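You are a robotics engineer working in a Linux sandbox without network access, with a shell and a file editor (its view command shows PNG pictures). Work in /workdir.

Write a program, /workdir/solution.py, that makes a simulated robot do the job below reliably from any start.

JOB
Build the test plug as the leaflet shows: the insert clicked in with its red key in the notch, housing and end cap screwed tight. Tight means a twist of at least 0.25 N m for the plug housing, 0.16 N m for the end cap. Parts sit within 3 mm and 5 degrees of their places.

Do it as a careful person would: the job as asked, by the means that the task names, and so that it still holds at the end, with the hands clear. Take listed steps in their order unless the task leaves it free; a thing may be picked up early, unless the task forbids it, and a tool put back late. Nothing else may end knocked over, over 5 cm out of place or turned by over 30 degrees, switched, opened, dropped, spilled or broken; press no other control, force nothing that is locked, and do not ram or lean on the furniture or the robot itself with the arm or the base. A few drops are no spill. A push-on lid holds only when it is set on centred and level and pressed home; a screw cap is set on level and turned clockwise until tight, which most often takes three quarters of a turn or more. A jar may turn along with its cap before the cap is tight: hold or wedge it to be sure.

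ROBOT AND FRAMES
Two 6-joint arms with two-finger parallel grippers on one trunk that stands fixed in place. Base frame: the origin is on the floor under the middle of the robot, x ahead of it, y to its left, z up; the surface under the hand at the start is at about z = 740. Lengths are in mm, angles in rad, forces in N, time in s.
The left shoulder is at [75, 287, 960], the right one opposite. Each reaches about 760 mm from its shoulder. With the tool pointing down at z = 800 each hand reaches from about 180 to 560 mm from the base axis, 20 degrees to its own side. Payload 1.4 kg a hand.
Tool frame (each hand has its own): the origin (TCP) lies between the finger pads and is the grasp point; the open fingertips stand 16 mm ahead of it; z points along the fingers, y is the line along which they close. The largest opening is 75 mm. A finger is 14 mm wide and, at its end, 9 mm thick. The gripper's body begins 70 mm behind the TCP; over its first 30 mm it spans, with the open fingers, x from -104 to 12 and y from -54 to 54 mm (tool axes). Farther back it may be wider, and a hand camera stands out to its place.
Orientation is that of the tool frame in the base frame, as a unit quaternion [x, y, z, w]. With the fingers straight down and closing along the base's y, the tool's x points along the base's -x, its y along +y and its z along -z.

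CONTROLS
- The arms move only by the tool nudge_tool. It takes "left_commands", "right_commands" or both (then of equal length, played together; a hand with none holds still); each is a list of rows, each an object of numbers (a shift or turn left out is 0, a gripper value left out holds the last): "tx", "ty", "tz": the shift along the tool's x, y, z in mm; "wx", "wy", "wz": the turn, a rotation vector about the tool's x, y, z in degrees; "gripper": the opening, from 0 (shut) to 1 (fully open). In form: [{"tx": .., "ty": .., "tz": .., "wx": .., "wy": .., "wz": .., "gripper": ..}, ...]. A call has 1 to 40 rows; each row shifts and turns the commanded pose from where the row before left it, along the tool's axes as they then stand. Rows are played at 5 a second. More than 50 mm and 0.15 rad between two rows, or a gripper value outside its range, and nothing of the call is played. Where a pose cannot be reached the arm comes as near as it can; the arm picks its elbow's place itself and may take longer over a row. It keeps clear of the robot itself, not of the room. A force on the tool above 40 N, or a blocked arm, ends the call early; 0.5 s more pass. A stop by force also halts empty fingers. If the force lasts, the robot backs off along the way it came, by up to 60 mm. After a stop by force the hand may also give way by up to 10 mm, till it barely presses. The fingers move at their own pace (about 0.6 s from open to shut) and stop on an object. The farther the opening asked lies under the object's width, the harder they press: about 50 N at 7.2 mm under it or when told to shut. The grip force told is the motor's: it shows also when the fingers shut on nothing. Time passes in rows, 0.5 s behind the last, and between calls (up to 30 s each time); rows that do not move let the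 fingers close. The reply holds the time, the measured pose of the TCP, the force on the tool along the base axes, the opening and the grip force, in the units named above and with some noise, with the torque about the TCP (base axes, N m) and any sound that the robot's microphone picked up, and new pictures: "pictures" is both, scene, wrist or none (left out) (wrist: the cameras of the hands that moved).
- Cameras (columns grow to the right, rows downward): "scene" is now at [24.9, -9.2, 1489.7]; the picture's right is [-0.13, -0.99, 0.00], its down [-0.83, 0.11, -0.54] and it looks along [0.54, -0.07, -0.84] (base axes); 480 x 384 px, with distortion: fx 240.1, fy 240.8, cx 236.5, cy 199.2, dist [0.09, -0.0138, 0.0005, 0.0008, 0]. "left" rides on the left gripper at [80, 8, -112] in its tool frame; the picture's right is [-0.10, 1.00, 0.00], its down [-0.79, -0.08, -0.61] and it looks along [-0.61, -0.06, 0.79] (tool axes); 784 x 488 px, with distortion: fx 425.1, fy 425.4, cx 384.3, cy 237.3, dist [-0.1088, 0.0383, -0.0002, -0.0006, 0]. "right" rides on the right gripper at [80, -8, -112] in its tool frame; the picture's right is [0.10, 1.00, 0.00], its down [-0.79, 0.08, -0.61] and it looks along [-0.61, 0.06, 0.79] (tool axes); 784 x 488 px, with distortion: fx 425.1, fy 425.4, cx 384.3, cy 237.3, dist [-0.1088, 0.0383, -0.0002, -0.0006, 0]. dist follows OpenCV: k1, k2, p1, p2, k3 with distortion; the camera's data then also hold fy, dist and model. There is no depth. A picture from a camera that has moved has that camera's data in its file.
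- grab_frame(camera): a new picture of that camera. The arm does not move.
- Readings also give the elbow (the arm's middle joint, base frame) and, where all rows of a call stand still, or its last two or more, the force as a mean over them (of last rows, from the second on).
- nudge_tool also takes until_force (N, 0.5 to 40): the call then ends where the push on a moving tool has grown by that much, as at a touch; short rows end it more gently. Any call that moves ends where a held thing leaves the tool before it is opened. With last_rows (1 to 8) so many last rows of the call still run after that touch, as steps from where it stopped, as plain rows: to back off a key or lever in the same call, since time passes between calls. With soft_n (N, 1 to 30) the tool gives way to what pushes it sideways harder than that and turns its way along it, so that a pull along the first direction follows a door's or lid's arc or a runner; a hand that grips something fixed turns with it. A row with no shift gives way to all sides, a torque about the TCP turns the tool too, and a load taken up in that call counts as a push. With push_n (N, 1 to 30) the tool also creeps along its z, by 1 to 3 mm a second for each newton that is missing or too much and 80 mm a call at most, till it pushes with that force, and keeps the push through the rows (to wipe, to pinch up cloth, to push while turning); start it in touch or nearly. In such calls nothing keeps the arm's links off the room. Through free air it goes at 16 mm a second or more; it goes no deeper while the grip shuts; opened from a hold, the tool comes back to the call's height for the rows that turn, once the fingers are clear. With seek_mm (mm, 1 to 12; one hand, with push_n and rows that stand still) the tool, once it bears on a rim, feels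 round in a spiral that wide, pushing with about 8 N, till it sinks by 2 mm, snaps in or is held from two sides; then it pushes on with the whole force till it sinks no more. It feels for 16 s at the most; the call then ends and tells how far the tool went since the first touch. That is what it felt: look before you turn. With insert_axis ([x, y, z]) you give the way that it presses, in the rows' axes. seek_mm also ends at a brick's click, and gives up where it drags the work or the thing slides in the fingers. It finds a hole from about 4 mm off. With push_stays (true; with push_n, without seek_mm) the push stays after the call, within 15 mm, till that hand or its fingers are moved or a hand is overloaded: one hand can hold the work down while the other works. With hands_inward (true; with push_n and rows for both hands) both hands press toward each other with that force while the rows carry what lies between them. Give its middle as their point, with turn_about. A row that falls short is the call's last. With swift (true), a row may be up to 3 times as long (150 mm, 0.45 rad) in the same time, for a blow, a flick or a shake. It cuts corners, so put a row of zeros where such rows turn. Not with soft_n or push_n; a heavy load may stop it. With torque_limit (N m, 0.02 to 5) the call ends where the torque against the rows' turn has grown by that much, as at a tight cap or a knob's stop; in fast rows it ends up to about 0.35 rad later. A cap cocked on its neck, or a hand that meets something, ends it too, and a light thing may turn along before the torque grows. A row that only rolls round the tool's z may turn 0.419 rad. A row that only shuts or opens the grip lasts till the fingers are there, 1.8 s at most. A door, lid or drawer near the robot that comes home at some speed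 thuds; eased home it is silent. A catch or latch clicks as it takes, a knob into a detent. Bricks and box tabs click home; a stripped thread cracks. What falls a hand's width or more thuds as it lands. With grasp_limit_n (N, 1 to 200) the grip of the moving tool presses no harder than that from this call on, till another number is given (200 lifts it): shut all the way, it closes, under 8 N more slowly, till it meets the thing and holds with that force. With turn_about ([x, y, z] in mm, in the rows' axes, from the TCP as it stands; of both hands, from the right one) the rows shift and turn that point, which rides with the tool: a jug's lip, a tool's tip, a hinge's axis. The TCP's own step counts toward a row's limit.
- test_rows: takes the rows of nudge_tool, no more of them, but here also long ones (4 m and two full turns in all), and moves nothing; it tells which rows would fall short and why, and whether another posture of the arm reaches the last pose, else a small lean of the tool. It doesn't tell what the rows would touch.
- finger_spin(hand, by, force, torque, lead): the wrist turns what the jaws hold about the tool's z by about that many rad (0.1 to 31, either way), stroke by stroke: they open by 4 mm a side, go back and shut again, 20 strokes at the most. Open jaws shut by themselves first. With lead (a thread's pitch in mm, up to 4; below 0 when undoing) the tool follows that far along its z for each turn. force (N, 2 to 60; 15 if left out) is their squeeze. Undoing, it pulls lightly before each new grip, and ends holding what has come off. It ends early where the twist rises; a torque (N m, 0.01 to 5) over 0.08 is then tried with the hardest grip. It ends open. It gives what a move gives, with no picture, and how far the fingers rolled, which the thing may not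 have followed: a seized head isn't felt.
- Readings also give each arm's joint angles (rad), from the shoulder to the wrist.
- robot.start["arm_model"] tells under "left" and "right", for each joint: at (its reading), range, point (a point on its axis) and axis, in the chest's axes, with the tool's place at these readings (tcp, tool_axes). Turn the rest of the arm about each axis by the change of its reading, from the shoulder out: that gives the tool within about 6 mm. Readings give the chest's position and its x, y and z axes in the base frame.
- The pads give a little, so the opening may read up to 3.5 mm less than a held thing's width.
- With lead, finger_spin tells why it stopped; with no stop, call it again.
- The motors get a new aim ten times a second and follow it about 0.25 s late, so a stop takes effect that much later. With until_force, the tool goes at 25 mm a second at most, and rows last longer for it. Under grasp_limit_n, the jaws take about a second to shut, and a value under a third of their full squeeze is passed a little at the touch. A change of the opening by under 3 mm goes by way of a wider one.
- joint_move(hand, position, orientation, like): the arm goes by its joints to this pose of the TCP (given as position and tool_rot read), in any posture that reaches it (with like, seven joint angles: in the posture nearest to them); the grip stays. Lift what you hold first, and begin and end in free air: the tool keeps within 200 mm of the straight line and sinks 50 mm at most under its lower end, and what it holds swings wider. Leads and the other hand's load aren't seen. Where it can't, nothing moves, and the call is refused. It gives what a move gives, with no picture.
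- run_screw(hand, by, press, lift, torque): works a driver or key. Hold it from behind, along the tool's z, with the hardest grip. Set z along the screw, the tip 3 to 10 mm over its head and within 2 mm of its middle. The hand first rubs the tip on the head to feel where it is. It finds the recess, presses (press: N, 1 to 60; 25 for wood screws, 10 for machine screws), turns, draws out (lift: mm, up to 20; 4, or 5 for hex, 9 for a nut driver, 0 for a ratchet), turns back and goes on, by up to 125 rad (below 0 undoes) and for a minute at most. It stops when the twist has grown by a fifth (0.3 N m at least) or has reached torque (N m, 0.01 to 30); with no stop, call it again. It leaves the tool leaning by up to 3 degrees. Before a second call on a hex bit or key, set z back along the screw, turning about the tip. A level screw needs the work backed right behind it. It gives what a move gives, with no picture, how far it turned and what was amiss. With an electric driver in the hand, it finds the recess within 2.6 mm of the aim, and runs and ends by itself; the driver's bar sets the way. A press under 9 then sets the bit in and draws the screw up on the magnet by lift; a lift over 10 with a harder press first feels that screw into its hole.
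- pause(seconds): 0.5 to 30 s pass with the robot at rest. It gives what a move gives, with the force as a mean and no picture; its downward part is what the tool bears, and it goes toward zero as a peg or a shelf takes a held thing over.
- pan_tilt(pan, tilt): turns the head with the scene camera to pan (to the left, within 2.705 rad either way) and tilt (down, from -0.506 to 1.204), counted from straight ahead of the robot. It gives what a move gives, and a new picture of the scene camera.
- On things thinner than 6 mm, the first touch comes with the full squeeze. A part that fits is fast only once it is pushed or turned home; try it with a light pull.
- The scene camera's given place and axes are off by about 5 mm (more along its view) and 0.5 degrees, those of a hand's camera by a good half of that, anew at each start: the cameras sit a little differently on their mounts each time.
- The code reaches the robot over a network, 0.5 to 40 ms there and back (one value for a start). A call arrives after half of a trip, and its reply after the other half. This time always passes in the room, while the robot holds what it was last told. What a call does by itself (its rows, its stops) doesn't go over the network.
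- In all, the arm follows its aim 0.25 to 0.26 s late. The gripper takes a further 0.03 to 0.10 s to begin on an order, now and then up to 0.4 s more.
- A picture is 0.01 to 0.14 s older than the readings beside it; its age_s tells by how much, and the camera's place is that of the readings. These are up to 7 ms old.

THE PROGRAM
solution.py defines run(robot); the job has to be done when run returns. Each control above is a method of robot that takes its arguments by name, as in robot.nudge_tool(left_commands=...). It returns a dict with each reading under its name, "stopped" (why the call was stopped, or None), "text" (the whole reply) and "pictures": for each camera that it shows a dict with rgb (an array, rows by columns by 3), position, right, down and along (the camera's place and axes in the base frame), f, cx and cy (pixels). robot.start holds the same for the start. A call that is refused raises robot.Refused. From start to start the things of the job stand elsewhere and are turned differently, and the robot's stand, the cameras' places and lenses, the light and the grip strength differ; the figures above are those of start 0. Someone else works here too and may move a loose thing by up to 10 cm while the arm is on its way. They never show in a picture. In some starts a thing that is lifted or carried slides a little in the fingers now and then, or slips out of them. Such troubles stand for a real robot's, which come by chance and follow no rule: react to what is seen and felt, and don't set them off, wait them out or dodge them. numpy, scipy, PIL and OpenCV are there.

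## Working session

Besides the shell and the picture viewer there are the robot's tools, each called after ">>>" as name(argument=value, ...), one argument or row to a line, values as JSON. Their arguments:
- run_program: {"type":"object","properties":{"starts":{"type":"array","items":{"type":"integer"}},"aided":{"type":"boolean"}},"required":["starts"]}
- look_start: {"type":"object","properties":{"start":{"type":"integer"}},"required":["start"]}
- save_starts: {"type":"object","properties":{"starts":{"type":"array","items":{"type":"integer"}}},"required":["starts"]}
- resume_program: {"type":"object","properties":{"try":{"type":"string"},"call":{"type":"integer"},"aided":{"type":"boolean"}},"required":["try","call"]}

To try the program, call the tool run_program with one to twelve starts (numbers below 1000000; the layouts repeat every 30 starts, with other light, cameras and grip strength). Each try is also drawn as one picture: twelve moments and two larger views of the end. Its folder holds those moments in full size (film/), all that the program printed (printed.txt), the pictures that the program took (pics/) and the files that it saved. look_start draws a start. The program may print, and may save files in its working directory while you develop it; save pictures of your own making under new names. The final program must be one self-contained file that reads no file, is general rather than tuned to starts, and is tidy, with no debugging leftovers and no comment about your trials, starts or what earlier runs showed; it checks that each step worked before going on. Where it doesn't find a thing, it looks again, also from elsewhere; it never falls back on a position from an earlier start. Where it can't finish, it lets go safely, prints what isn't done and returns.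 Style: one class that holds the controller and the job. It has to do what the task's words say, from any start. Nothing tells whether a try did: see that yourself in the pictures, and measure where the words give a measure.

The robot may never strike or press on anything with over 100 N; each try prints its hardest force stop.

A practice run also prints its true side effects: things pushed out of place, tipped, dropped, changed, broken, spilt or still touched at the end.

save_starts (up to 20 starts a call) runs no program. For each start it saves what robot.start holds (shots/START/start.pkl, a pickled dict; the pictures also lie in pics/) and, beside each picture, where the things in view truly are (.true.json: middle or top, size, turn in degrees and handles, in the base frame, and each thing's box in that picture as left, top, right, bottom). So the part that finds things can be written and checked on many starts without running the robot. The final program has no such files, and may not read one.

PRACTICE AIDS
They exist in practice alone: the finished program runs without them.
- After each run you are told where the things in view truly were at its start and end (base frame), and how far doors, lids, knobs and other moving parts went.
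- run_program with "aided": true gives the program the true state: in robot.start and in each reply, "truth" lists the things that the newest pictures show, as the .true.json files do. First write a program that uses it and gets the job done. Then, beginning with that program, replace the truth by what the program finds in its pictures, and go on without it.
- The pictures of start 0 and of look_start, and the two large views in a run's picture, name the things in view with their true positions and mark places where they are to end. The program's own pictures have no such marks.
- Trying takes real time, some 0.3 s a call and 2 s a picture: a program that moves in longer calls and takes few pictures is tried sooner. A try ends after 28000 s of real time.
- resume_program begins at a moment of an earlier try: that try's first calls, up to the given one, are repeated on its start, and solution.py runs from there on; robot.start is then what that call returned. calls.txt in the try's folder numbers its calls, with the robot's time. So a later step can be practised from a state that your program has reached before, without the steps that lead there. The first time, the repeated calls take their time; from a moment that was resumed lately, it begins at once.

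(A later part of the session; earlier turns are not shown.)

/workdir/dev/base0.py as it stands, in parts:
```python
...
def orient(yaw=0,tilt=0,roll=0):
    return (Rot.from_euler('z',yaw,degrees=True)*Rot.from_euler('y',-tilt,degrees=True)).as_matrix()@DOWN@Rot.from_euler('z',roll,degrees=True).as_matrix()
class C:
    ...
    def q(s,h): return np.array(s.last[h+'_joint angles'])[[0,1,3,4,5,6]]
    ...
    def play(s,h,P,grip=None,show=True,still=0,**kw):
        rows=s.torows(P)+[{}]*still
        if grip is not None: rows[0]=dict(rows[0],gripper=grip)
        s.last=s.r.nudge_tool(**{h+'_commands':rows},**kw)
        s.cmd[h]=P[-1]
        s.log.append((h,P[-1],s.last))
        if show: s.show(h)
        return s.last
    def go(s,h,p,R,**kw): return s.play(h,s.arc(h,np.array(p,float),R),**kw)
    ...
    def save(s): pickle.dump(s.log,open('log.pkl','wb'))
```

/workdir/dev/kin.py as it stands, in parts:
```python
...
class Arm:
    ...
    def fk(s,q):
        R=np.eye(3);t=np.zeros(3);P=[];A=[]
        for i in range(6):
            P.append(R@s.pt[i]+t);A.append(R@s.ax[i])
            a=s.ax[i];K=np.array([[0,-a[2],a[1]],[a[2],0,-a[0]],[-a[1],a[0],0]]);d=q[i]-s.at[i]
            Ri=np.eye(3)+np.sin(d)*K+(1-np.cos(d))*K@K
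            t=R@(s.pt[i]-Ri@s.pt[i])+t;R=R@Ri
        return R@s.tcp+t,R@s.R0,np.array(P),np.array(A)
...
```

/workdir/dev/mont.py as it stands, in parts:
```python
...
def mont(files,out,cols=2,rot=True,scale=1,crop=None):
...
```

View /workdir/view/a.png

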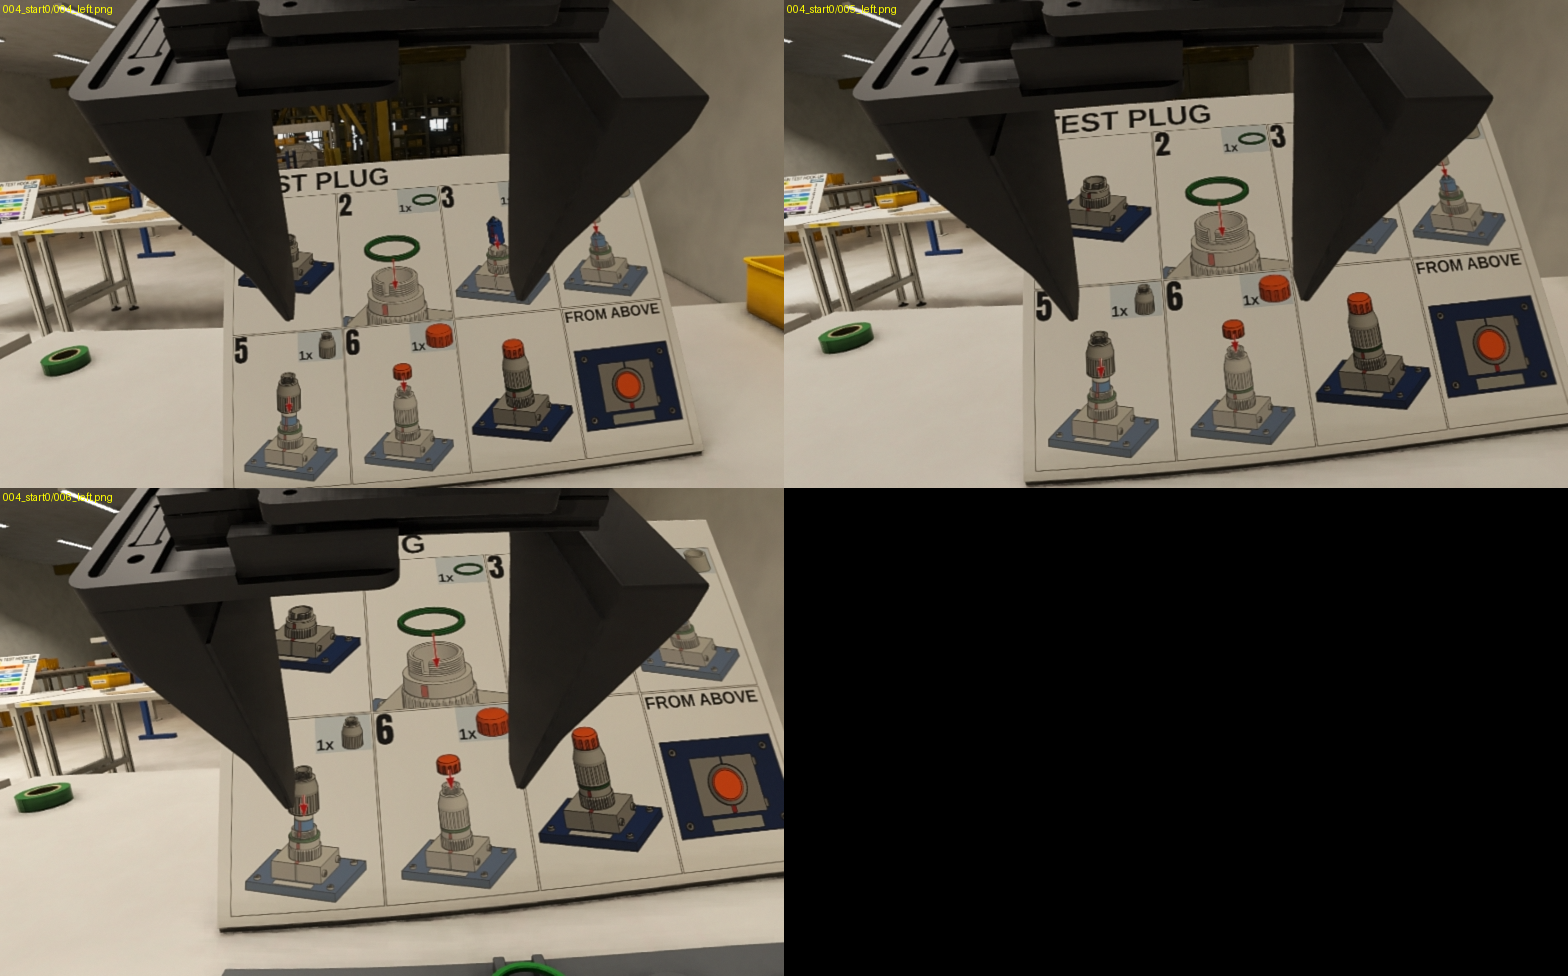

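View /workdir/view/b.png

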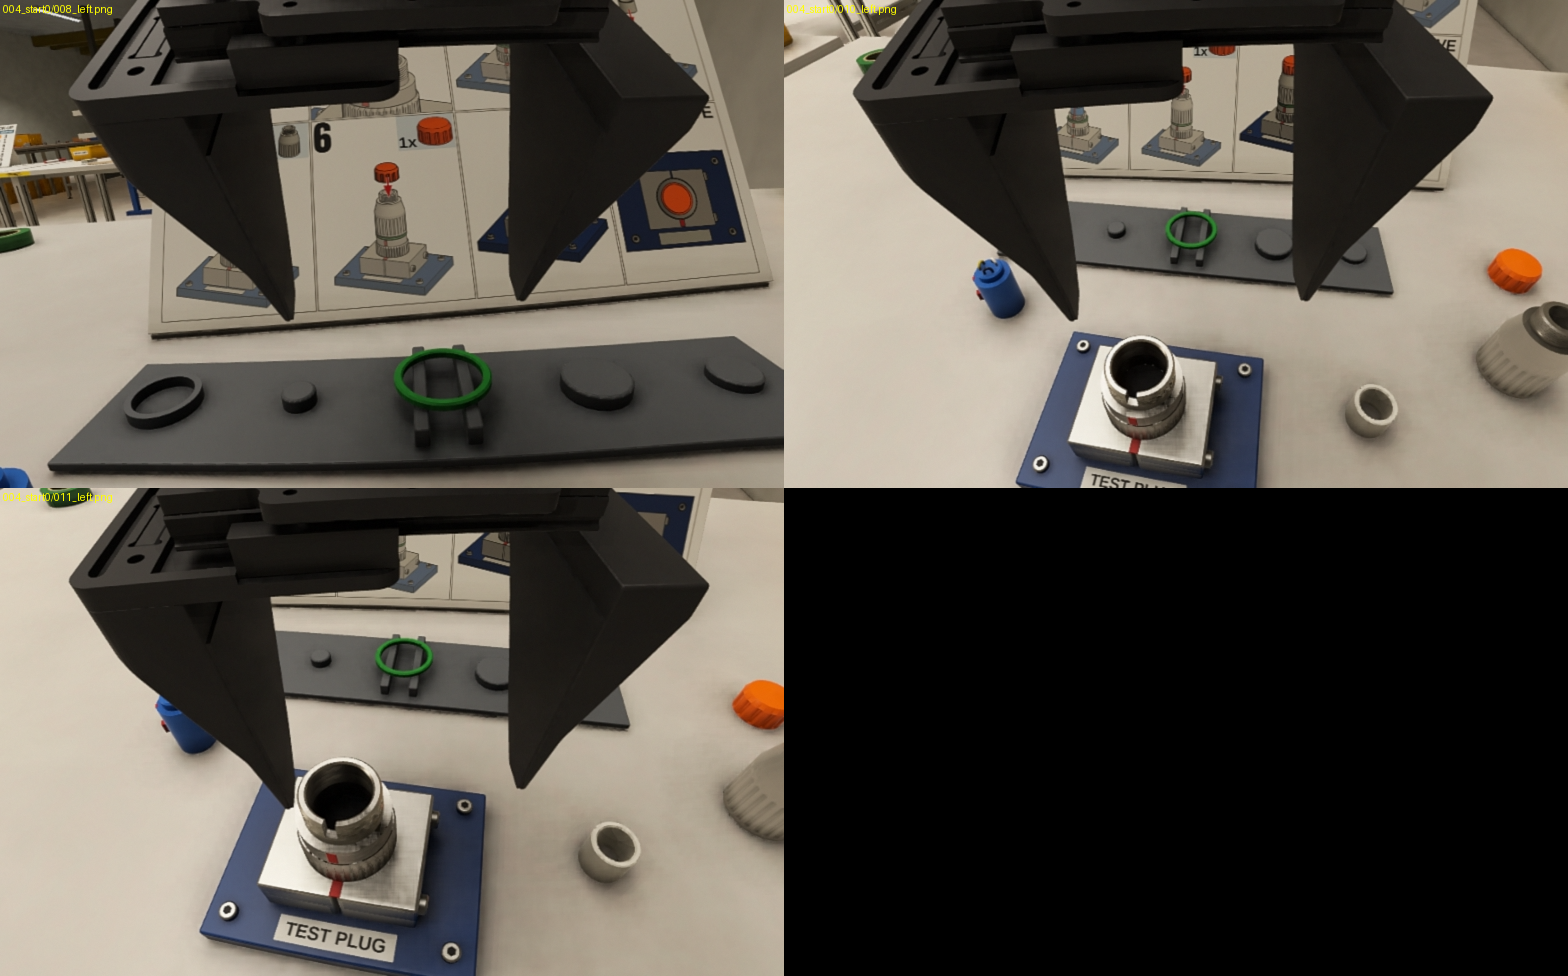

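View /workdir/view/c.png

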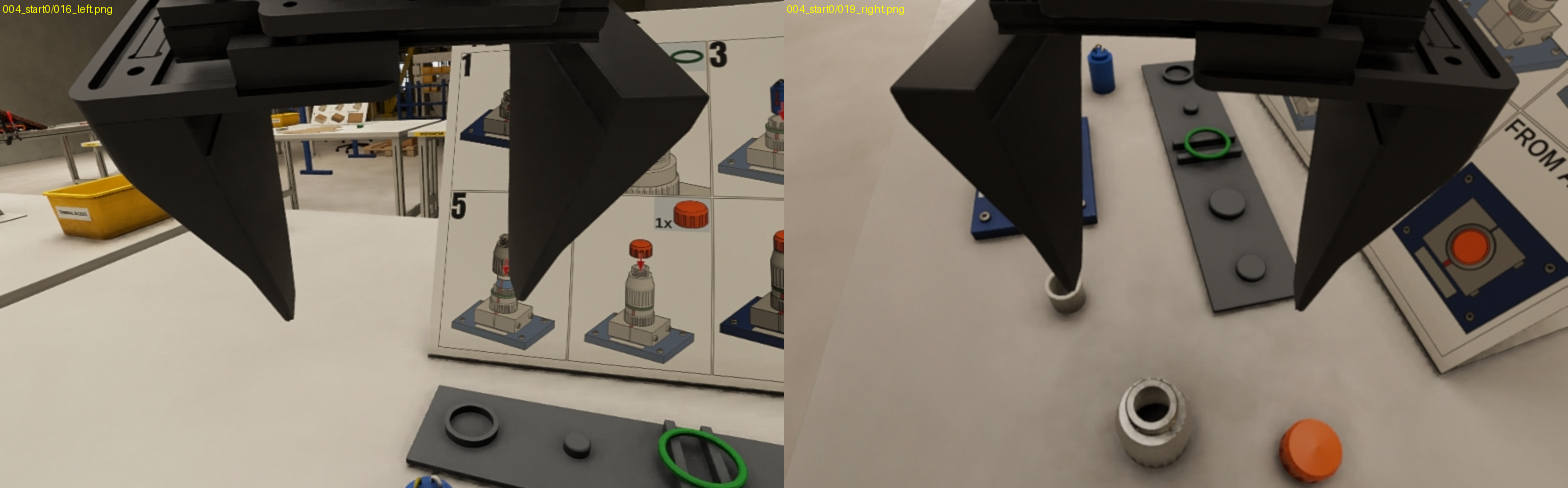

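```bash
cd /workdir; ls runs/004_start0/pics | grep png | tr '\n' ' '; cat runs/004_start0/calls.txt | tr '\n' ';'; python3 dev/mont.py 004 12 20 21 22 -o a; python3 dev/mont.py 004 11 -o b --crop 280,0,620,240 -s 4
```

```text
000_left.png 000_right.png 000_scene.png 002_scene.png 003_left.png 004_left.png 005_left.png 006_left.png 008_left.png 009_left.png 010_left.png 011_left.png 012_left.png 015_left.png 016_left.png 019_right.png 020_right.png 021_right.png 022_right.png 1 2.6 s nudge_tool;2 5.0 s nudge_tool;3 7.7 s nudge_tool;4 8.9 s nudge_tool;5 9.9 s nudge_tool;6 10.8 s nudge_tool;7 11.8 s nudge_tool;8 13.0 s nudge_tool;9 14.4 s nudge_tool;10 15.4 s nudge_tool;11 16.6 s nudge_tool;12 17.8 s nudge_tool;13 19.3 s nudge_tool;14 20.3 s nudge_tool;15 23.7 s nudge_tool;16 26.5 s nudge_tool;17 27.4 s nudge_tool;18 28.6 s nudge_tool;19 29.4 s nudge_tool;
```

View /workdir/view/a.png

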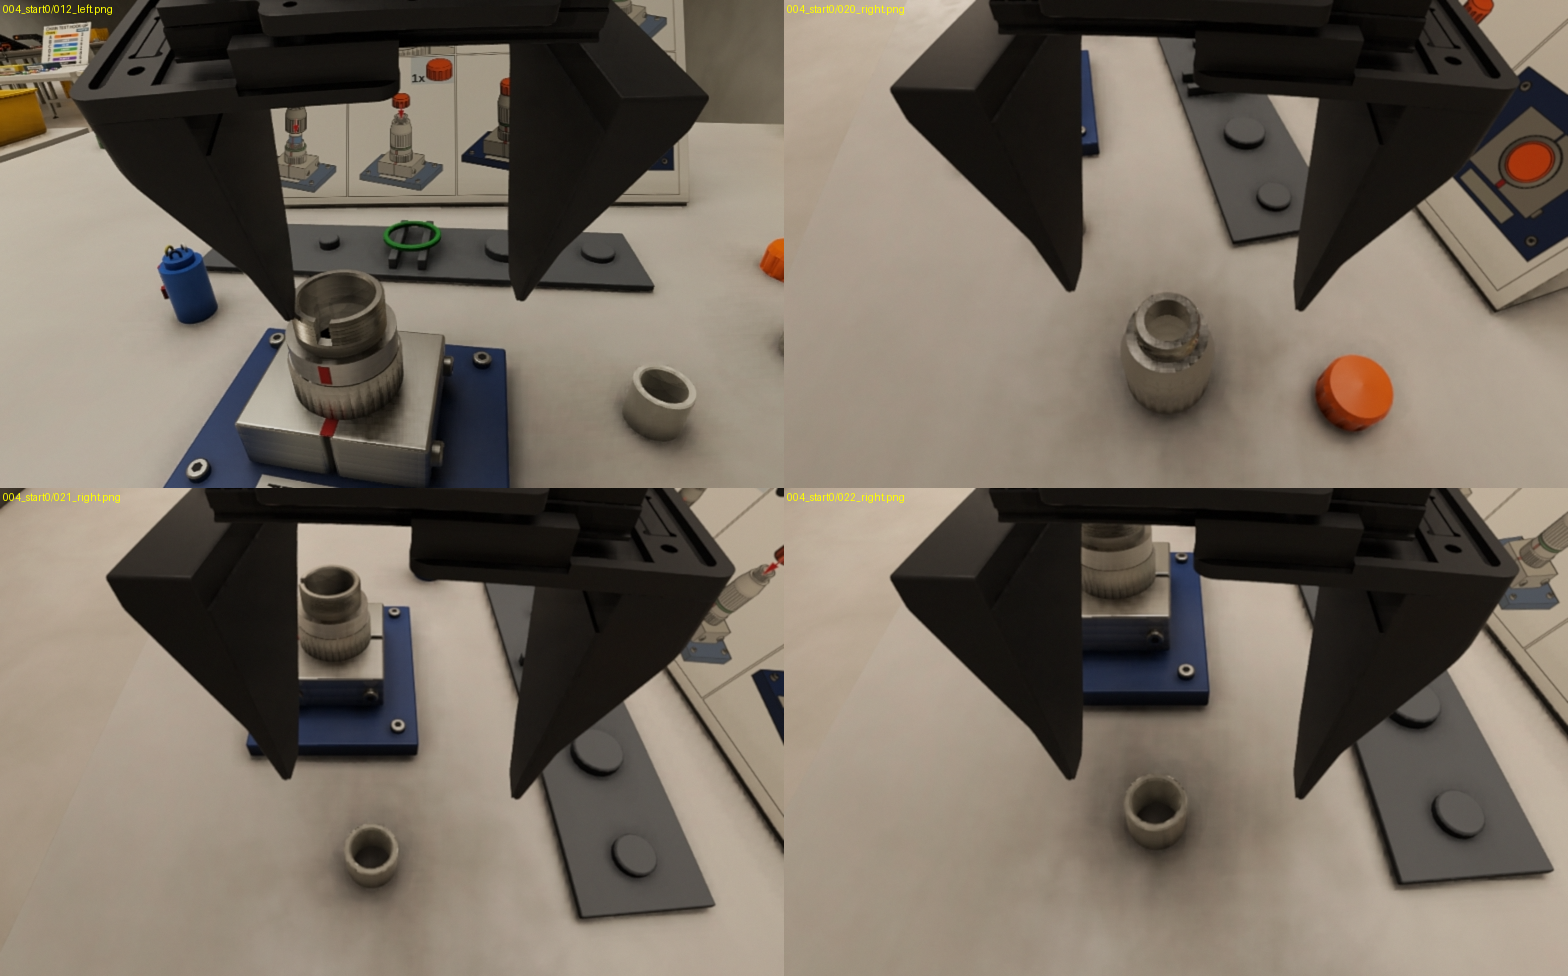

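View /workdir/view/b.png

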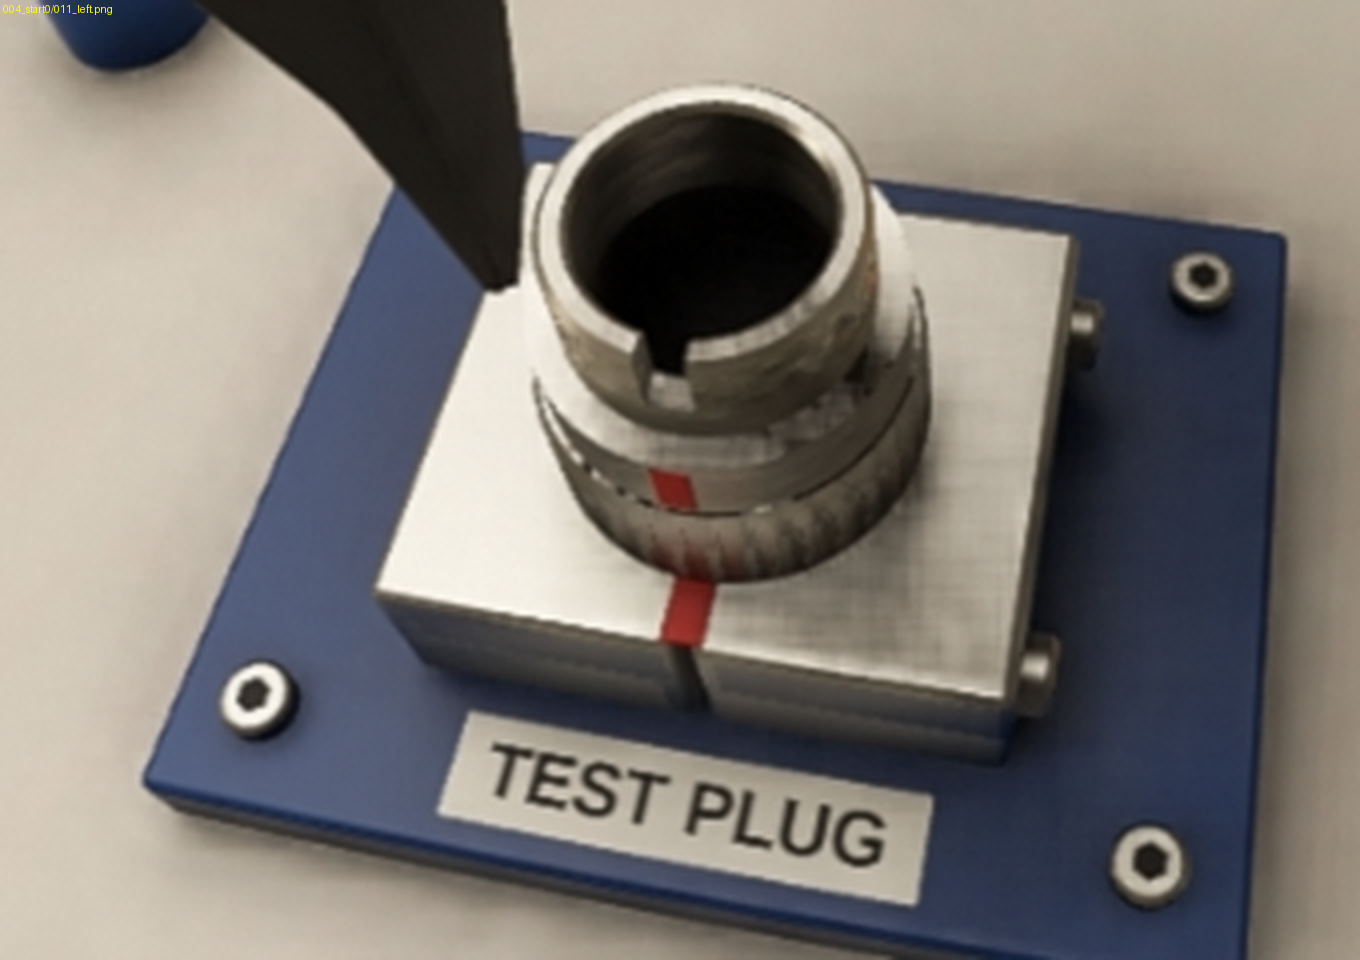

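```bash
cd /workdir
cat > solution.py <<'E'
exec(open('/workdir/dev/base0.py').read())
def run(robot):
    c=C(robot)
    for h,sg in(('left',1),('right',-1)):
        p,R=c.cmd[h]
        a=c.arm[h];q=c.q(h).copy();q[1:]=[-0.25,1.75,1.25,1.57,0]
        c.go(h,*a.fk(q)[:2])
        q[0]=-1.0
        c.go(h,*a.fk(q)[:2])
    r=robot.grab_frame(camera='scene')
    r2=robot.pan_tilt(pan=robot.start['head pan, tilt'][0],tilt=0.65)
    pickle.dump((r,r2),open('scene.pkl','wb'))
E
```

```text
(no output)
```

>>> run_program(
  starts=[0,1,2,3,4,5],
  aided=true,
)

```text
start 0: the program ran to its end; ended at 11 s after 6 calls; force stops 0; side effects: none; picture: runs/005_start0/film.png
truly, at the start (base frame, mm): sealing ring middle [604.0, -39.0, 757.0], turned -133.0 degrees; spacer sleeve middle [419.0, -38.0, 751.0], turned 118.0 degrees; contact insert middle [634.0, 113.0, 765.0], turned 165.0 degrees; plug housing middle [380.0, -144.0, 771.0], turned 150.0 degrees; end cap middle [421.0, -227.0, 750.0], turned 65.0 degrees; peg board middle [604.0, -39.0, 747.0], turned -133.0 degrees; leaflet middle [722.0, -181.0, 873.0], turned -129.0 degrees
truly, at the end (base frame, mm): sealing ring middle [604.0, -39.0, 757.0], turned -133.0 degrees; spacer sleeve middle [419.0, -38.0, 751.0], turned 118.0 degrees; contact insert middle [634.0, 113.0, 765.0], turned 165.0 degrees; plug housing middle [380.0, -144.0, 771.0], turned 150.0 degrees; end cap middle [421.0, -227.0, 750.0], turned 65.0 degrees; terminal block middle [393.0, -614.0, 753.0], turned -140.0 degrees; bench bin middle [424.0, -650.0, 782.0], turned -135.0 degrees; terminal block middle [456.0, -687.0, 753.0], turned -130.0 degrees
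left t 2.0 cmd [ 242.94  135.79 1054.06] err [ 0.36 -1.29  0.44] [0.25 0.11 0.13] F [2.7, -0.5, 2.6] w 74.7 None []
left t 5.4 cmd [ 192.92  506.79 1054.05] err [ 1.68 -0.89 -1.65] [ 0.24 -0.13 -0.13] F [1.9, -0.1, 2.9] w 74.7 None []
right t 7.0 cmd [ 277.74 -185.88 1054.11] err [-0.04 -0.32  0.29] [-0.09  0.2  -0.26] F [2.8, 2.7, 4.7] w 75.0 None []
right t 10.0 cmd [ 192.98 -506.76 1054.1 ] err [ 1.32 -1.24 -0.2 ] [0.13 0.07 0.19] F [1.7, -0.2, 0.1] w 75.0 None []

start 1: the program ran to its end; ended at 10 s after 6 calls; force stops 0; side effects: none; picture: runs/005_start1/film.png
truly, at the start (base frame, mm): sealing ring middle [422.0, -170.0, 757.0], turned -137.0 degrees; spacer sleeve middle [245.0, -207.0, 751.0], turned -64.0 degrees; contact insert middle [398.0, 104.0, 765.0], turned -14.0 degrees; plug housing middle [493.0, -42.0, 776.0], turned -113.0 degrees; end cap middle [337.0, -300.0, 755.0], turned -128.0 degrees; leaflet middle [500.0, -370.0, 873.0], turned -138.0 degrees; peg board middle [422.0, -170.0, 747.0], turned -137.0 degrees
truly, at the end (base frame, mm): sealing ring middle [422.0, -170.0, 757.0], turned -137.0 degrees; spacer sleeve middle [245.0, -207.0, 751.0], turned -64.0 degrees; contact insert middle [398.0, 104.0, 765.0], turned -14.0 degrees; plug housing middle [493.0, -42.0, 776.0], turned -113.0 degrees; end cap middle [337.0, -300.0, 755.0], turned -128.0 degrees; terminal block middle [216.0, -721.0, 753.0], turned -140.0 degrees; bench bin middle [247.0, -757.0, 782.0], turned -135.0 degrees; leaflet middle [500.0, -370.0, 873.0], turned -138.0 degrees; terminal block middle [279.0, -793.0, 753.0], turned -130.0 degrees
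left t 2.0 cmd [ 235.6   127.86 1054.12] err [0.1  0.24 0.58] [0.37 0.26 0.5 ] F [1.4, -0.9, 2.0] w 74.8 None []
left t 5.4 cmd [ 192.94  506.86 1054.1 ] err [ 0.56 -0.66  0.9 ] [ 0.13 -0.18 -0.15] F [2.0, -1.2, 1.7] w 74.8 None []
right t 6.7 cmd [ 305.27 -282.17 1054.14] err [-1.57  1.07 -1.94] [ 0.09  0.64 -0.25] F [-1.9, -0.4, -4.2] w 75.3 None []
right t 9.1 cmd [ 192.98 -506.85 1054.14] err [ 1.42 -0.25 -0.74] [-0.06  0.09  0.53] F [0.5, 2.2, -1.6] w 75.3 None []

start 2: the program ran to its end; ended at 11 s after 6 calls; force stops 0; side effects: none; picture: runs/005_start2/film.png
truly, at the start (base frame, mm): sealing ring middle [523.0, 170.0, 757.0], turned -45.0 degrees; spacer sleeve middle [486.0, 21.0, 751.0], turned -19.0 degrees; contact insert middle [689.0, -73.0, 765.0], turned -172.0 degrees; plug housing middle [412.0, 332.0, 771.0], turned -51.0 degrees; end cap middle [315.0, 101.0, 750.0], turned 65.0 degrees; peg board middle [523.0, 170.0, 747.0], turned -45.0 degrees
truly, at the end (base frame, mm): sealing ring middle [523.0, 170.0, 757.0], turned -45.0 degrees; spacer sleeve middle [486.0, 21.0, 751.0], turned -19.0 degrees; contact insert middle [689.0, -73.0, 765.0], turned -172.0 degrees; plug housing middle [412.0, 332.0, 771.0], turned -51.0 degrees; end cap middle [315.0, 101.0, 750.0], turned 65.0 degrees
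left t 1.4 cmd [ 300.08  246.7  1054.01] err [-0.58 -0.2  -1.21] [-0.12  0.27 -0.06] F [0.2, 0.7, 2.1] w 75.1 None []
left t 4.0 cmd [ 192.96  506.87 1054.  ] err [-0.96  0.23 -1.4 ] [0.26 0.26 0.05] F [0.8, -0.5, 1.0] w 75.1 None []
right t 5.9 cmd [ 235.51 -127.81 1054.08] err [ 0.59 -1.39 -0.38] [-0.38  0.25 -0.41] F [-1.9, -1.3, -2.7] w 74.9 None []
right t 9.4 cmd [ 193.01 -506.78 1054.05] err [-0.51 -0.02  1.15] [-0.13  0.07  0.1 ] F [-2.0, 3.1, -3.4] w 74.9 None []

start 3: the program ran to its end; ended at 11 s after 6 calls; force stops 0; side effects: none; picture: runs/005_start3/film.png
truly, at the start (base frame, mm): sealing ring middle [466.0, -116.0, 757.0], turned -131.0 degrees; spacer sleeve middle [285.0, -68.0, 751.0], turned -63.0 degrees; contact insert middle [501.0, -46.0, 771.0], turned 85.0 degrees; plug housing middle [508.0, 21.0, 774.0], turned -126.0 degrees; end cap middle [375.0, -260.0, 754.0], turned 100.0 degrees; peg board middle [466.0, -116.0, 747.0], turned -131.0 degrees; leaflet middle [658.0, -241.0, 873.0], turned -132.0 degrees
truly, at the end (base frame, mm): sealing ring middle [466.0, -116.0, 757.0], turned -131.0 degrees; spacer sleeve middle [285.0, -68.0, 751.0], turned -63.0 degrees; contact insert middle [501.0, -46.0, 771.0], turned 85.0 degrees; plug housing middle [508.0, 21.0, 774.0], turned -126.0 degrees; end cap middle [375.0, -260.0, 754.0], turned 100.0 degrees; terminal block middle [251.0, -685.0, 753.0], turned -140.0 degrees; bench bin middle [283.0, -721.0, 782.0], turned -135.0 degrees; terminal block middle [315.0, -757.0, 753.0], turned -130.0 degrees
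left t 2.0 cmd [ 242.57  135.37 1054.04] err [-0.07  0.33  0.26] [0.13 0.4  0.19] F [-1.3, -0.5, -1.4] w 75.2 None []
left t 5.4 cmd [ 192.98  506.76 1054.03] err [-1.78 -0.16 -1.03] [-0.14  0.15  0.34] F [-0.7, -1.3, -2.6] w 75.2 None []
right t 6.7 cmd [ 297.43 -236.2  1054.01] err [ 1.47  0.2  -0.21] [ 0.28  0.04 -0.09] F [2.5, 0.5, 2.8] w 75.2 None []
right t 9.3 cmd [ 192.94 -506.81 1054.02] err [ 0.76  1.61 -2.22] [ 0.17  0.28 -0.1 ] F [-2.1, 3.3, -1.7] w 75.2 None []

start 4: the program ran to its end; ended at 10 s after 6 calls; force stops 0; side effects: none; picture: runs/005_start4/film.png
truly, at the start (base frame, mm): sealing ring middle [417.0, -134.0, 757.0], turned -135.0 degrees; spacer sleeve middle [230.0, -269.0, 751.0], turned 107.0 degrees; contact insert middle [508.0, -74.0, 771.0], turned -124.0 degrees; plug housing middle [514.0, 127.0, 771.0], turned -123.0 degrees; end cap middle [256.0, -138.0, 750.0], turned 90.0 degrees; peg board middle [417.0, -134.0, 747.0], turned -135.0 degrees; leaflet middle [640.0, -201.0, 873.0], turned -140.0 degrees
truly, at the end (base frame, mm): sealing ring middle [417.0, -134.0, 757.0], turned -135.0 degrees; spacer sleeve middle [230.0, -269.0, 751.0], turned 107.0 degrees; contact insert middle [508.0, -74.0, 771.0], turned -124.0 degrees; plug housing middle [514.0, 127.0, 771.0], turned -123.0 degrees; end cap middle [256.0, -138.0, 750.0], turned 90.0 degrees; terminal block middle [216.0, -721.0, 753.0], turned -140.0 degrees; bench bin middle [247.0, -757.0, 782.0], turned -135.0 degrees; terminal block middle [279.0, -793.0, 753.0], turned -130.0 degrees
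left t 2.0 cmd [ 232.32  124.62 1054.09] err [2.28 0.18 0.21] [0.13 0.26 0.29] F [-0.5, 0.7, -1.5] w 75.1 None []
left t 5.4 cmd [ 192.88  506.84 1054.08] err [-1.38 -0.34 -0.68] [-0.04  0.11 -0.02] F [0.6, 2.4, 2.7] w 75.1 None []
right t 6.7 cmd [ 303.84 -268.71 1054.09] err [ 0.26 -0.69 -0.99] [-0.13  0.49  0.06] F [2.4, 1.2, 2.9] w 75.1 None []
right t 9.1 cmd [ 192.96 -506.78 1054.09] err [2.34 1.78 0.61] [-0.06 -0.22  0.27] F [4.0, -2.2, 4.4] w 75.1 None []

start 5: the program ran to its end; ended at 11 s after 6 calls; force stops 0; side effects: none; picture: runs/005_start5/film.png
truly, at the start (base frame, mm): sealing ring middle [523.0, -170.0, 757.0], turned -135.0 degrees; spacer sleeve middle [595.0, -141.0, 757.0], turned 97.0 degrees; contact insert middle [520.0, 1.0, 765.0], turned 0.0 degrees; plug housing middle [325.0, -159.0, 771.0], turned -175.0 degrees; end cap middle [462.0, -324.0, 750.0], turned -8.0 degrees; peg board middle [523.0, -170.0, 747.0], turned -135.0 degrees; leaflet middle [693.0, -320.0, 873.0], turned -140.0 degrees
truly, at the end (base frame, mm): sealing ring middle [523.0, -170.0, 757.0], turned -135.0 degrees; spacer sleeve middle [595.0, -141.0, 757.0], turned 97.0 degrees; contact insert middle [520.0, 1.0, 765.0], turned 0.0 degrees; plug housing middle [325.0, -159.0, 771.0], turned -175.0 degrees; end cap middle [462.0, -324.0, 750.0], turned -8.0 degrees; terminal block middle [322.0, -756.0, 753.0], turned -140.0 degrees; bench bin middle [354.0, -792.0, 782.0], turned -135.0 degrees
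left t 2.0 cmd [ 233.12  125.48 1054.09] err [-0.52  0.92 -0.69] [-0.12  0.14  0.36] F [1.7, -3.4, 3.7] w 75.0 None []
left t 5.5 cmd [ 192.9   506.78 1054.07] err [-0.4  -0.88 -0.87] [ 0.19  0.25 -0.23] F [-1.9, -2.5, -3.2] w 75.0 None []
right t 6.9 cmd [ 300.13 -247.42 1054.08] err [-0.53  0.42 -0.78] [-0.09  0.38  0.07] F [5.2, -0.5, 3.7] w 74.9 None []
right t 9.4 cmd [ 192.92 -506.77 1054.06] err [ 0.58  1.37 -1.16] [-0.06  0.07  0.43] F [3.0, 0.2, -0.6] w 74.9 None []
```

```bash
cd /workdir; cat > dev/geo.py <<'E'
import numpy as np, cv2, json
from scipy.spatial.transform import Rotation as Rot
np.set_printoptions(precision=2,suppress=True,linewidth=150)
class Cam:
    def __init__(s,p):
        s.rgb=p.get('rgb'); s.p=np.array(p['position'],float)
        s.R=Rot.from_matrix(np.array([p['right'],p['down'],p['along']]).T).as_matrix()
        s.f=np.array([p['f'],p.get('fy',p['f'])]); s.c=np.array([p['cx'],p['cy']]); s.k=np.array(p.get('dist',[0]*5),float)
    def pc(s,X):
        x=X[...,0]/X[...,2];y=X[...,1]/X[...,2];r=x*x+y*y;k=s.k
        g=1+r*(k[0]+r*(k[1]+r*k[4]))
        return np.stack([x*g+2*k[2]*x*y+k[3]*(r+2*x*x),y*g+k[2]*(r+2*y*y)+2*k[3]*x*y],-1)*s.f+s.c
    def proj(s,X): return s.pc((np.asarray(X,float)-s.p)@s.R)
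    def rayc(s,uv):
        uv=np.asarray(uv,float);x=(uv-s.c)/s.f
        for _ in range(12):
            X=np.concatenate([x,np.ones(x.shape[:-1]+(1,))],-1)
            x=x+(uv-s.pc(X))/s.f
        return np.concatenate([x,np.ones(x.shape[:-1]+(1,))],-1)
    def ray(s,uv): return s.rayc(uv)@s.R.T
    def onz(s,uv,z):
        d=s.ray(uv); return s.p+d*((z-s.p[2])/d[...,2])[...,None]
def load(f):
    p=json.load(open(f[:-4]+'.json'));p['rgb']=cv2.imread(f)[...,::-1].copy();return Cam(p)
def birds(c,z=745,x0=150,x1=850,y0=-550,y1=450,res=2):
    X,Y=np.meshgrid(np.arange(x1,x0,-res),np.arange(y1,y0,-res),indexing='ij')
    uv=c.proj(np.stack([X,Y,0*X+z],-1)).astype(np.float32)
    return cv2.remap(c.rgb,uv[...,0],uv[...,1],cv2.INTER_CUBIC)
E
python3 - <<'E'
import sys;sys.path.insert(0,'dev')
from geo import *
import pickle
ims=[]
for s in range(6):
    r,r2=pickle.load(open(f'runs/005_start{s}/scene.pkl','rb'))
    ims.append(birds(Cam(r['pictures']['scene'])))
W=np.vstack([np.hstack(ims[:3]),np.hstack(ims[3:])])
cv2.imwrite('view/a.png',W[...,::-1])
E
```

```text
(no output)
```

View /workdir/view/a.png

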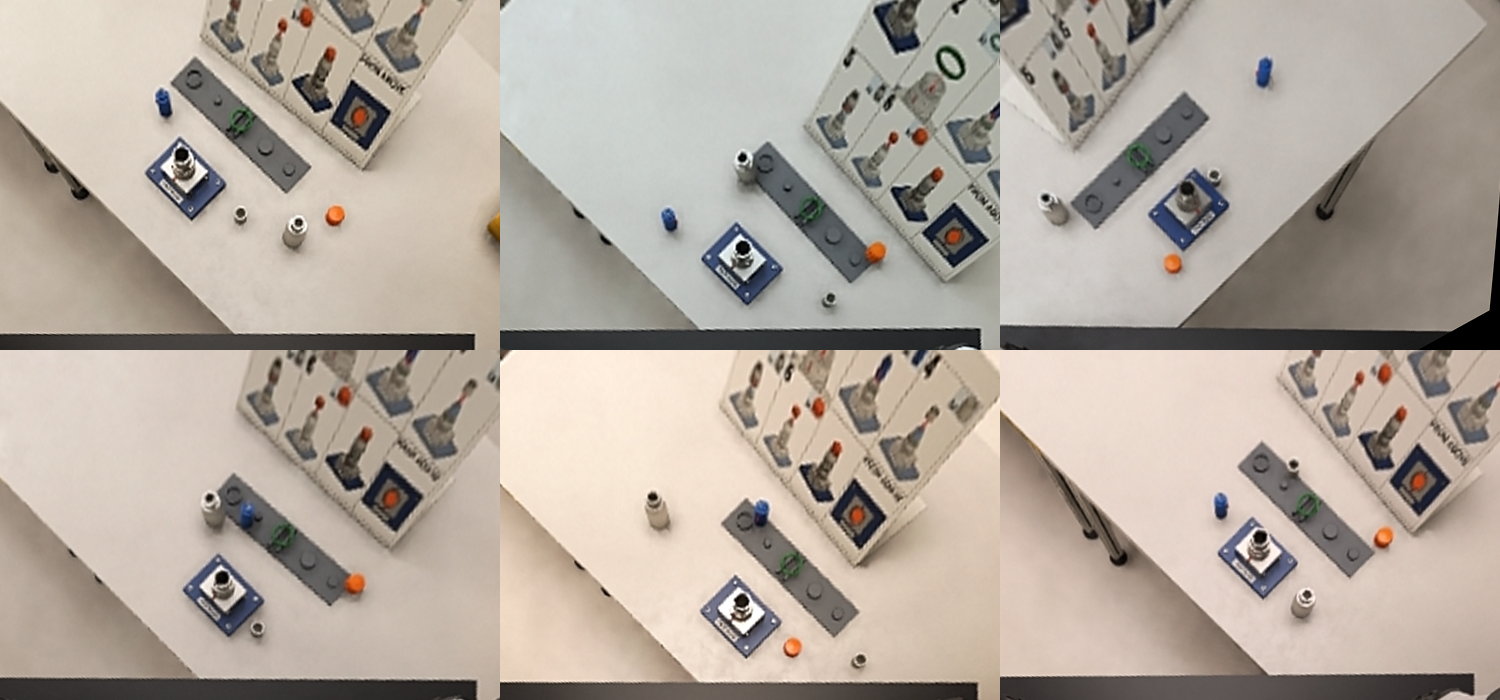

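```bash
cd /workdir; cat >> dev/base0.py <<'E'
    def park(s,h):
        a=s.arm[h];q=s.q(h).copy();q[1:]=[-0.25,1.75,1.25,1.57,0]
        s.go(h,*a.fk(q)[:2],show=False); q[0]=-1.0
        s.go(h,*a.fk(q)[:2],show=False)
    def look(s,h,tgt,az,tilt,at=(15,0,50),name=None,**kw):
        R=orient(az,tilt); p=np.array(tgt,float)-R@np.array(at,float)
        s.go(h,p,R,show=False,still=2,**kw); s.snap(h,name)
    def snap(s,h,name=None):
        r=s.r.grab_frame(camera=h); 
        s.pics=getattr(s,'pics',[])+[dict(name=name,h=h,pic=r['pictures'][h],last={k:v for k,v in s.last.items() if k!='pictures'},truth=r.get('truth'))]
        pickle.dump(s.pics,open('pics.pkl','wb'))
E
cat > solution.py <<'E'
exec(open('/workdir/dev/base0.py').read())
def run(robot):
    c=C(robot)
    c.park('left');c.park('right')
    F=[324,-34,790]
    c.look('left',F,-45,0,(15,0,140),'fix')
    for az,t,at in((-45,0,(25,0,70)),(-45,20,(25,0,70)),(-90,0,(25,0,70)),(-130,10,(25,0,70)),(-90,0,(25,0,70)),(0,0,(25,0,70)),(40,0,(25,0,70)),(-45,-15,(15,0,70)),(-45,30,(30,0,70))):
        c.look('left',F,az,t,at,'fix')
    c.look('left',F,-45,0,(15,0,140))
    I=[398,104,770]
    c.look('left',I,-30,0,(15,0,140))
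    for az,t,at in((-30,0,(25,0,45)),(-30,30,(30,0,35)),(-80,0,(25,0,45)),(-120,0,(25,0,45)),(-30,0,(25,0,45)),(30,0,(25,0,45)),(80,0,(25,0,45)),(0,-15,(15,0,45))):
        c.look('left',I,az,t,at,'ins')
    c.look('left',I,-30,0,(15,0,140))
    for g in(0.75,0.5,0.25,0):
        c.play('left',[c.cmd['left']]*5,grip=g,show=False);c.snap('left','grip')
    c.park('left')
    c.look('right',[245,-207,760],30,0,(15,0,140))
    c.look('right',[245,-207,760],30,0,(15,0,30),'sleeve')
    c.look('right',[245,-207,760],30,25,(25,0,25),'sleeve')
    c.look('right',[245,-207,760],30,0,(15,0,140))
    for g in(0.75,0.5,0.25,0):
        c.play('right',[c.cmd['right']]*5,grip=g,show=False);c.snap('right','grip')
    c.save()
E
```

```text
(no output)
```

>>> run_program(
  starts=[1],
  aided=true,
)

```text
start 1: the program ran to its end; ended at 88 s after 72 calls; force stops 0; side effects: none; picture: runs/006_start1/film.png
truly, at the start (base frame, mm): sealing ring middle [422.0, -170.0, 757.0], turned -137.0 degrees; spacer sleeve middle [245.0, -207.0, 751.0], turned -64.0 degrees; contact insert middle [398.0, 104.0, 765.0], turned -14.0 degrees; plug housing middle [493.0, -42.0, 776.0], turned -113.0 degrees; end cap middle [337.0, -300.0, 755.0], turned -128.0 degrees; leaflet middle [500.0, -370.0, 873.0], turned -138.0 degrees; peg board middle [422.0, -170.0, 747.0], turned -137.0 degrees
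truly, at the end (base frame, mm): sealing ring middle [422.0, -170.0, 757.0], turned -137.0 degrees; spacer sleeve middle [245.0, -207.0, 751.0], turned -64.0 degrees; contact insert middle [398.0, 104.0, 765.0], turned -14.0 degrees; plug housing middle [493.0, -42.0, 776.0], turned -113.0 degrees; end cap middle [337.0, -300.0, 755.0], turned -128.0 degrees; peg board middle [422.0, -170.0, 747.0], turned -137.0 degrees; leaflet middle [500.0, -370.0, 873.0], turned -138.0 degrees
UNREACH left [334.61 -44.61 930.  ] 29.073771457773212 [0.89 0.99 0.55 1.51 1.57 0.1 ]
UNREACH left [347.06 -57.06 853.73] 66.43132269628632 [0.88 1.42 0.06 1.51 1.55 0.09]
UNREACH left [334.61 -44.61 930.  ] 29.073771457772704 [0.89 0.99 0.55 1.51 1.57 0.1 ]
```

```bash
cd /workdir; cat > dev/pv.py <<'E'
import sys,glob,pickle,cv2,numpy as np
def pics(run): return pickle.load(open(sorted(glob.glob(f'/workdir/runs/{run}*'))[-1]+'/pics.pkl','rb'))
def grid(ims,cols,out='a'):
    h=max(i.shape[0] for i in ims);w=max(i.shape[1] for i in ims)
    W=np.zeros((h*((len(ims)+cols-1)//cols),w*min(cols,len(ims)),3),np.uint8)
    for i,im in enumerate(ims): W[h*(i//cols):h*(i//cols)+im.shape[0],w*(i%cols):w*(i%cols)+im.shape[1]]=im
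    cv2.imwrite(f'/workdir/view/{out}.png',W[...,::-1])
def crop(im,box,s,label=None,rot=True):
    x0,y0,x1,y1=box
    c=cv2.resize(im[y0:y1,x0:x1],None,fx=s,fy=s,interpolation=cv2.INTER_CUBIC)
    if rot:c=c[::-1,::-1].copy()
    if label is not None: cv2.putText(c,str(label),(3,14),0,.5,(255,255,0),1)
    return c
E
python3 - <<'E'
import sys;sys.path.insert(0,'dev')
from pv import *
P=pics('006')
grid([crop(p['pic']['rgb'],(160,0,660,330),1,i) for i,p in enumerate(P) if p['name']=='fix'][1:],3,'a')
grid([crop(p['pic']['rgb'],(300,10,480,190),2.2,i) for i,p in enumerate(P) if p['name'] in('ins',)]+[crop(p['pic']['rgb'],(300,10,480,190),2.2,i) for i,p in enumerate(P) if p['name'] in('sleeve',)],4,'b')
E
```

```text
(no output)
```

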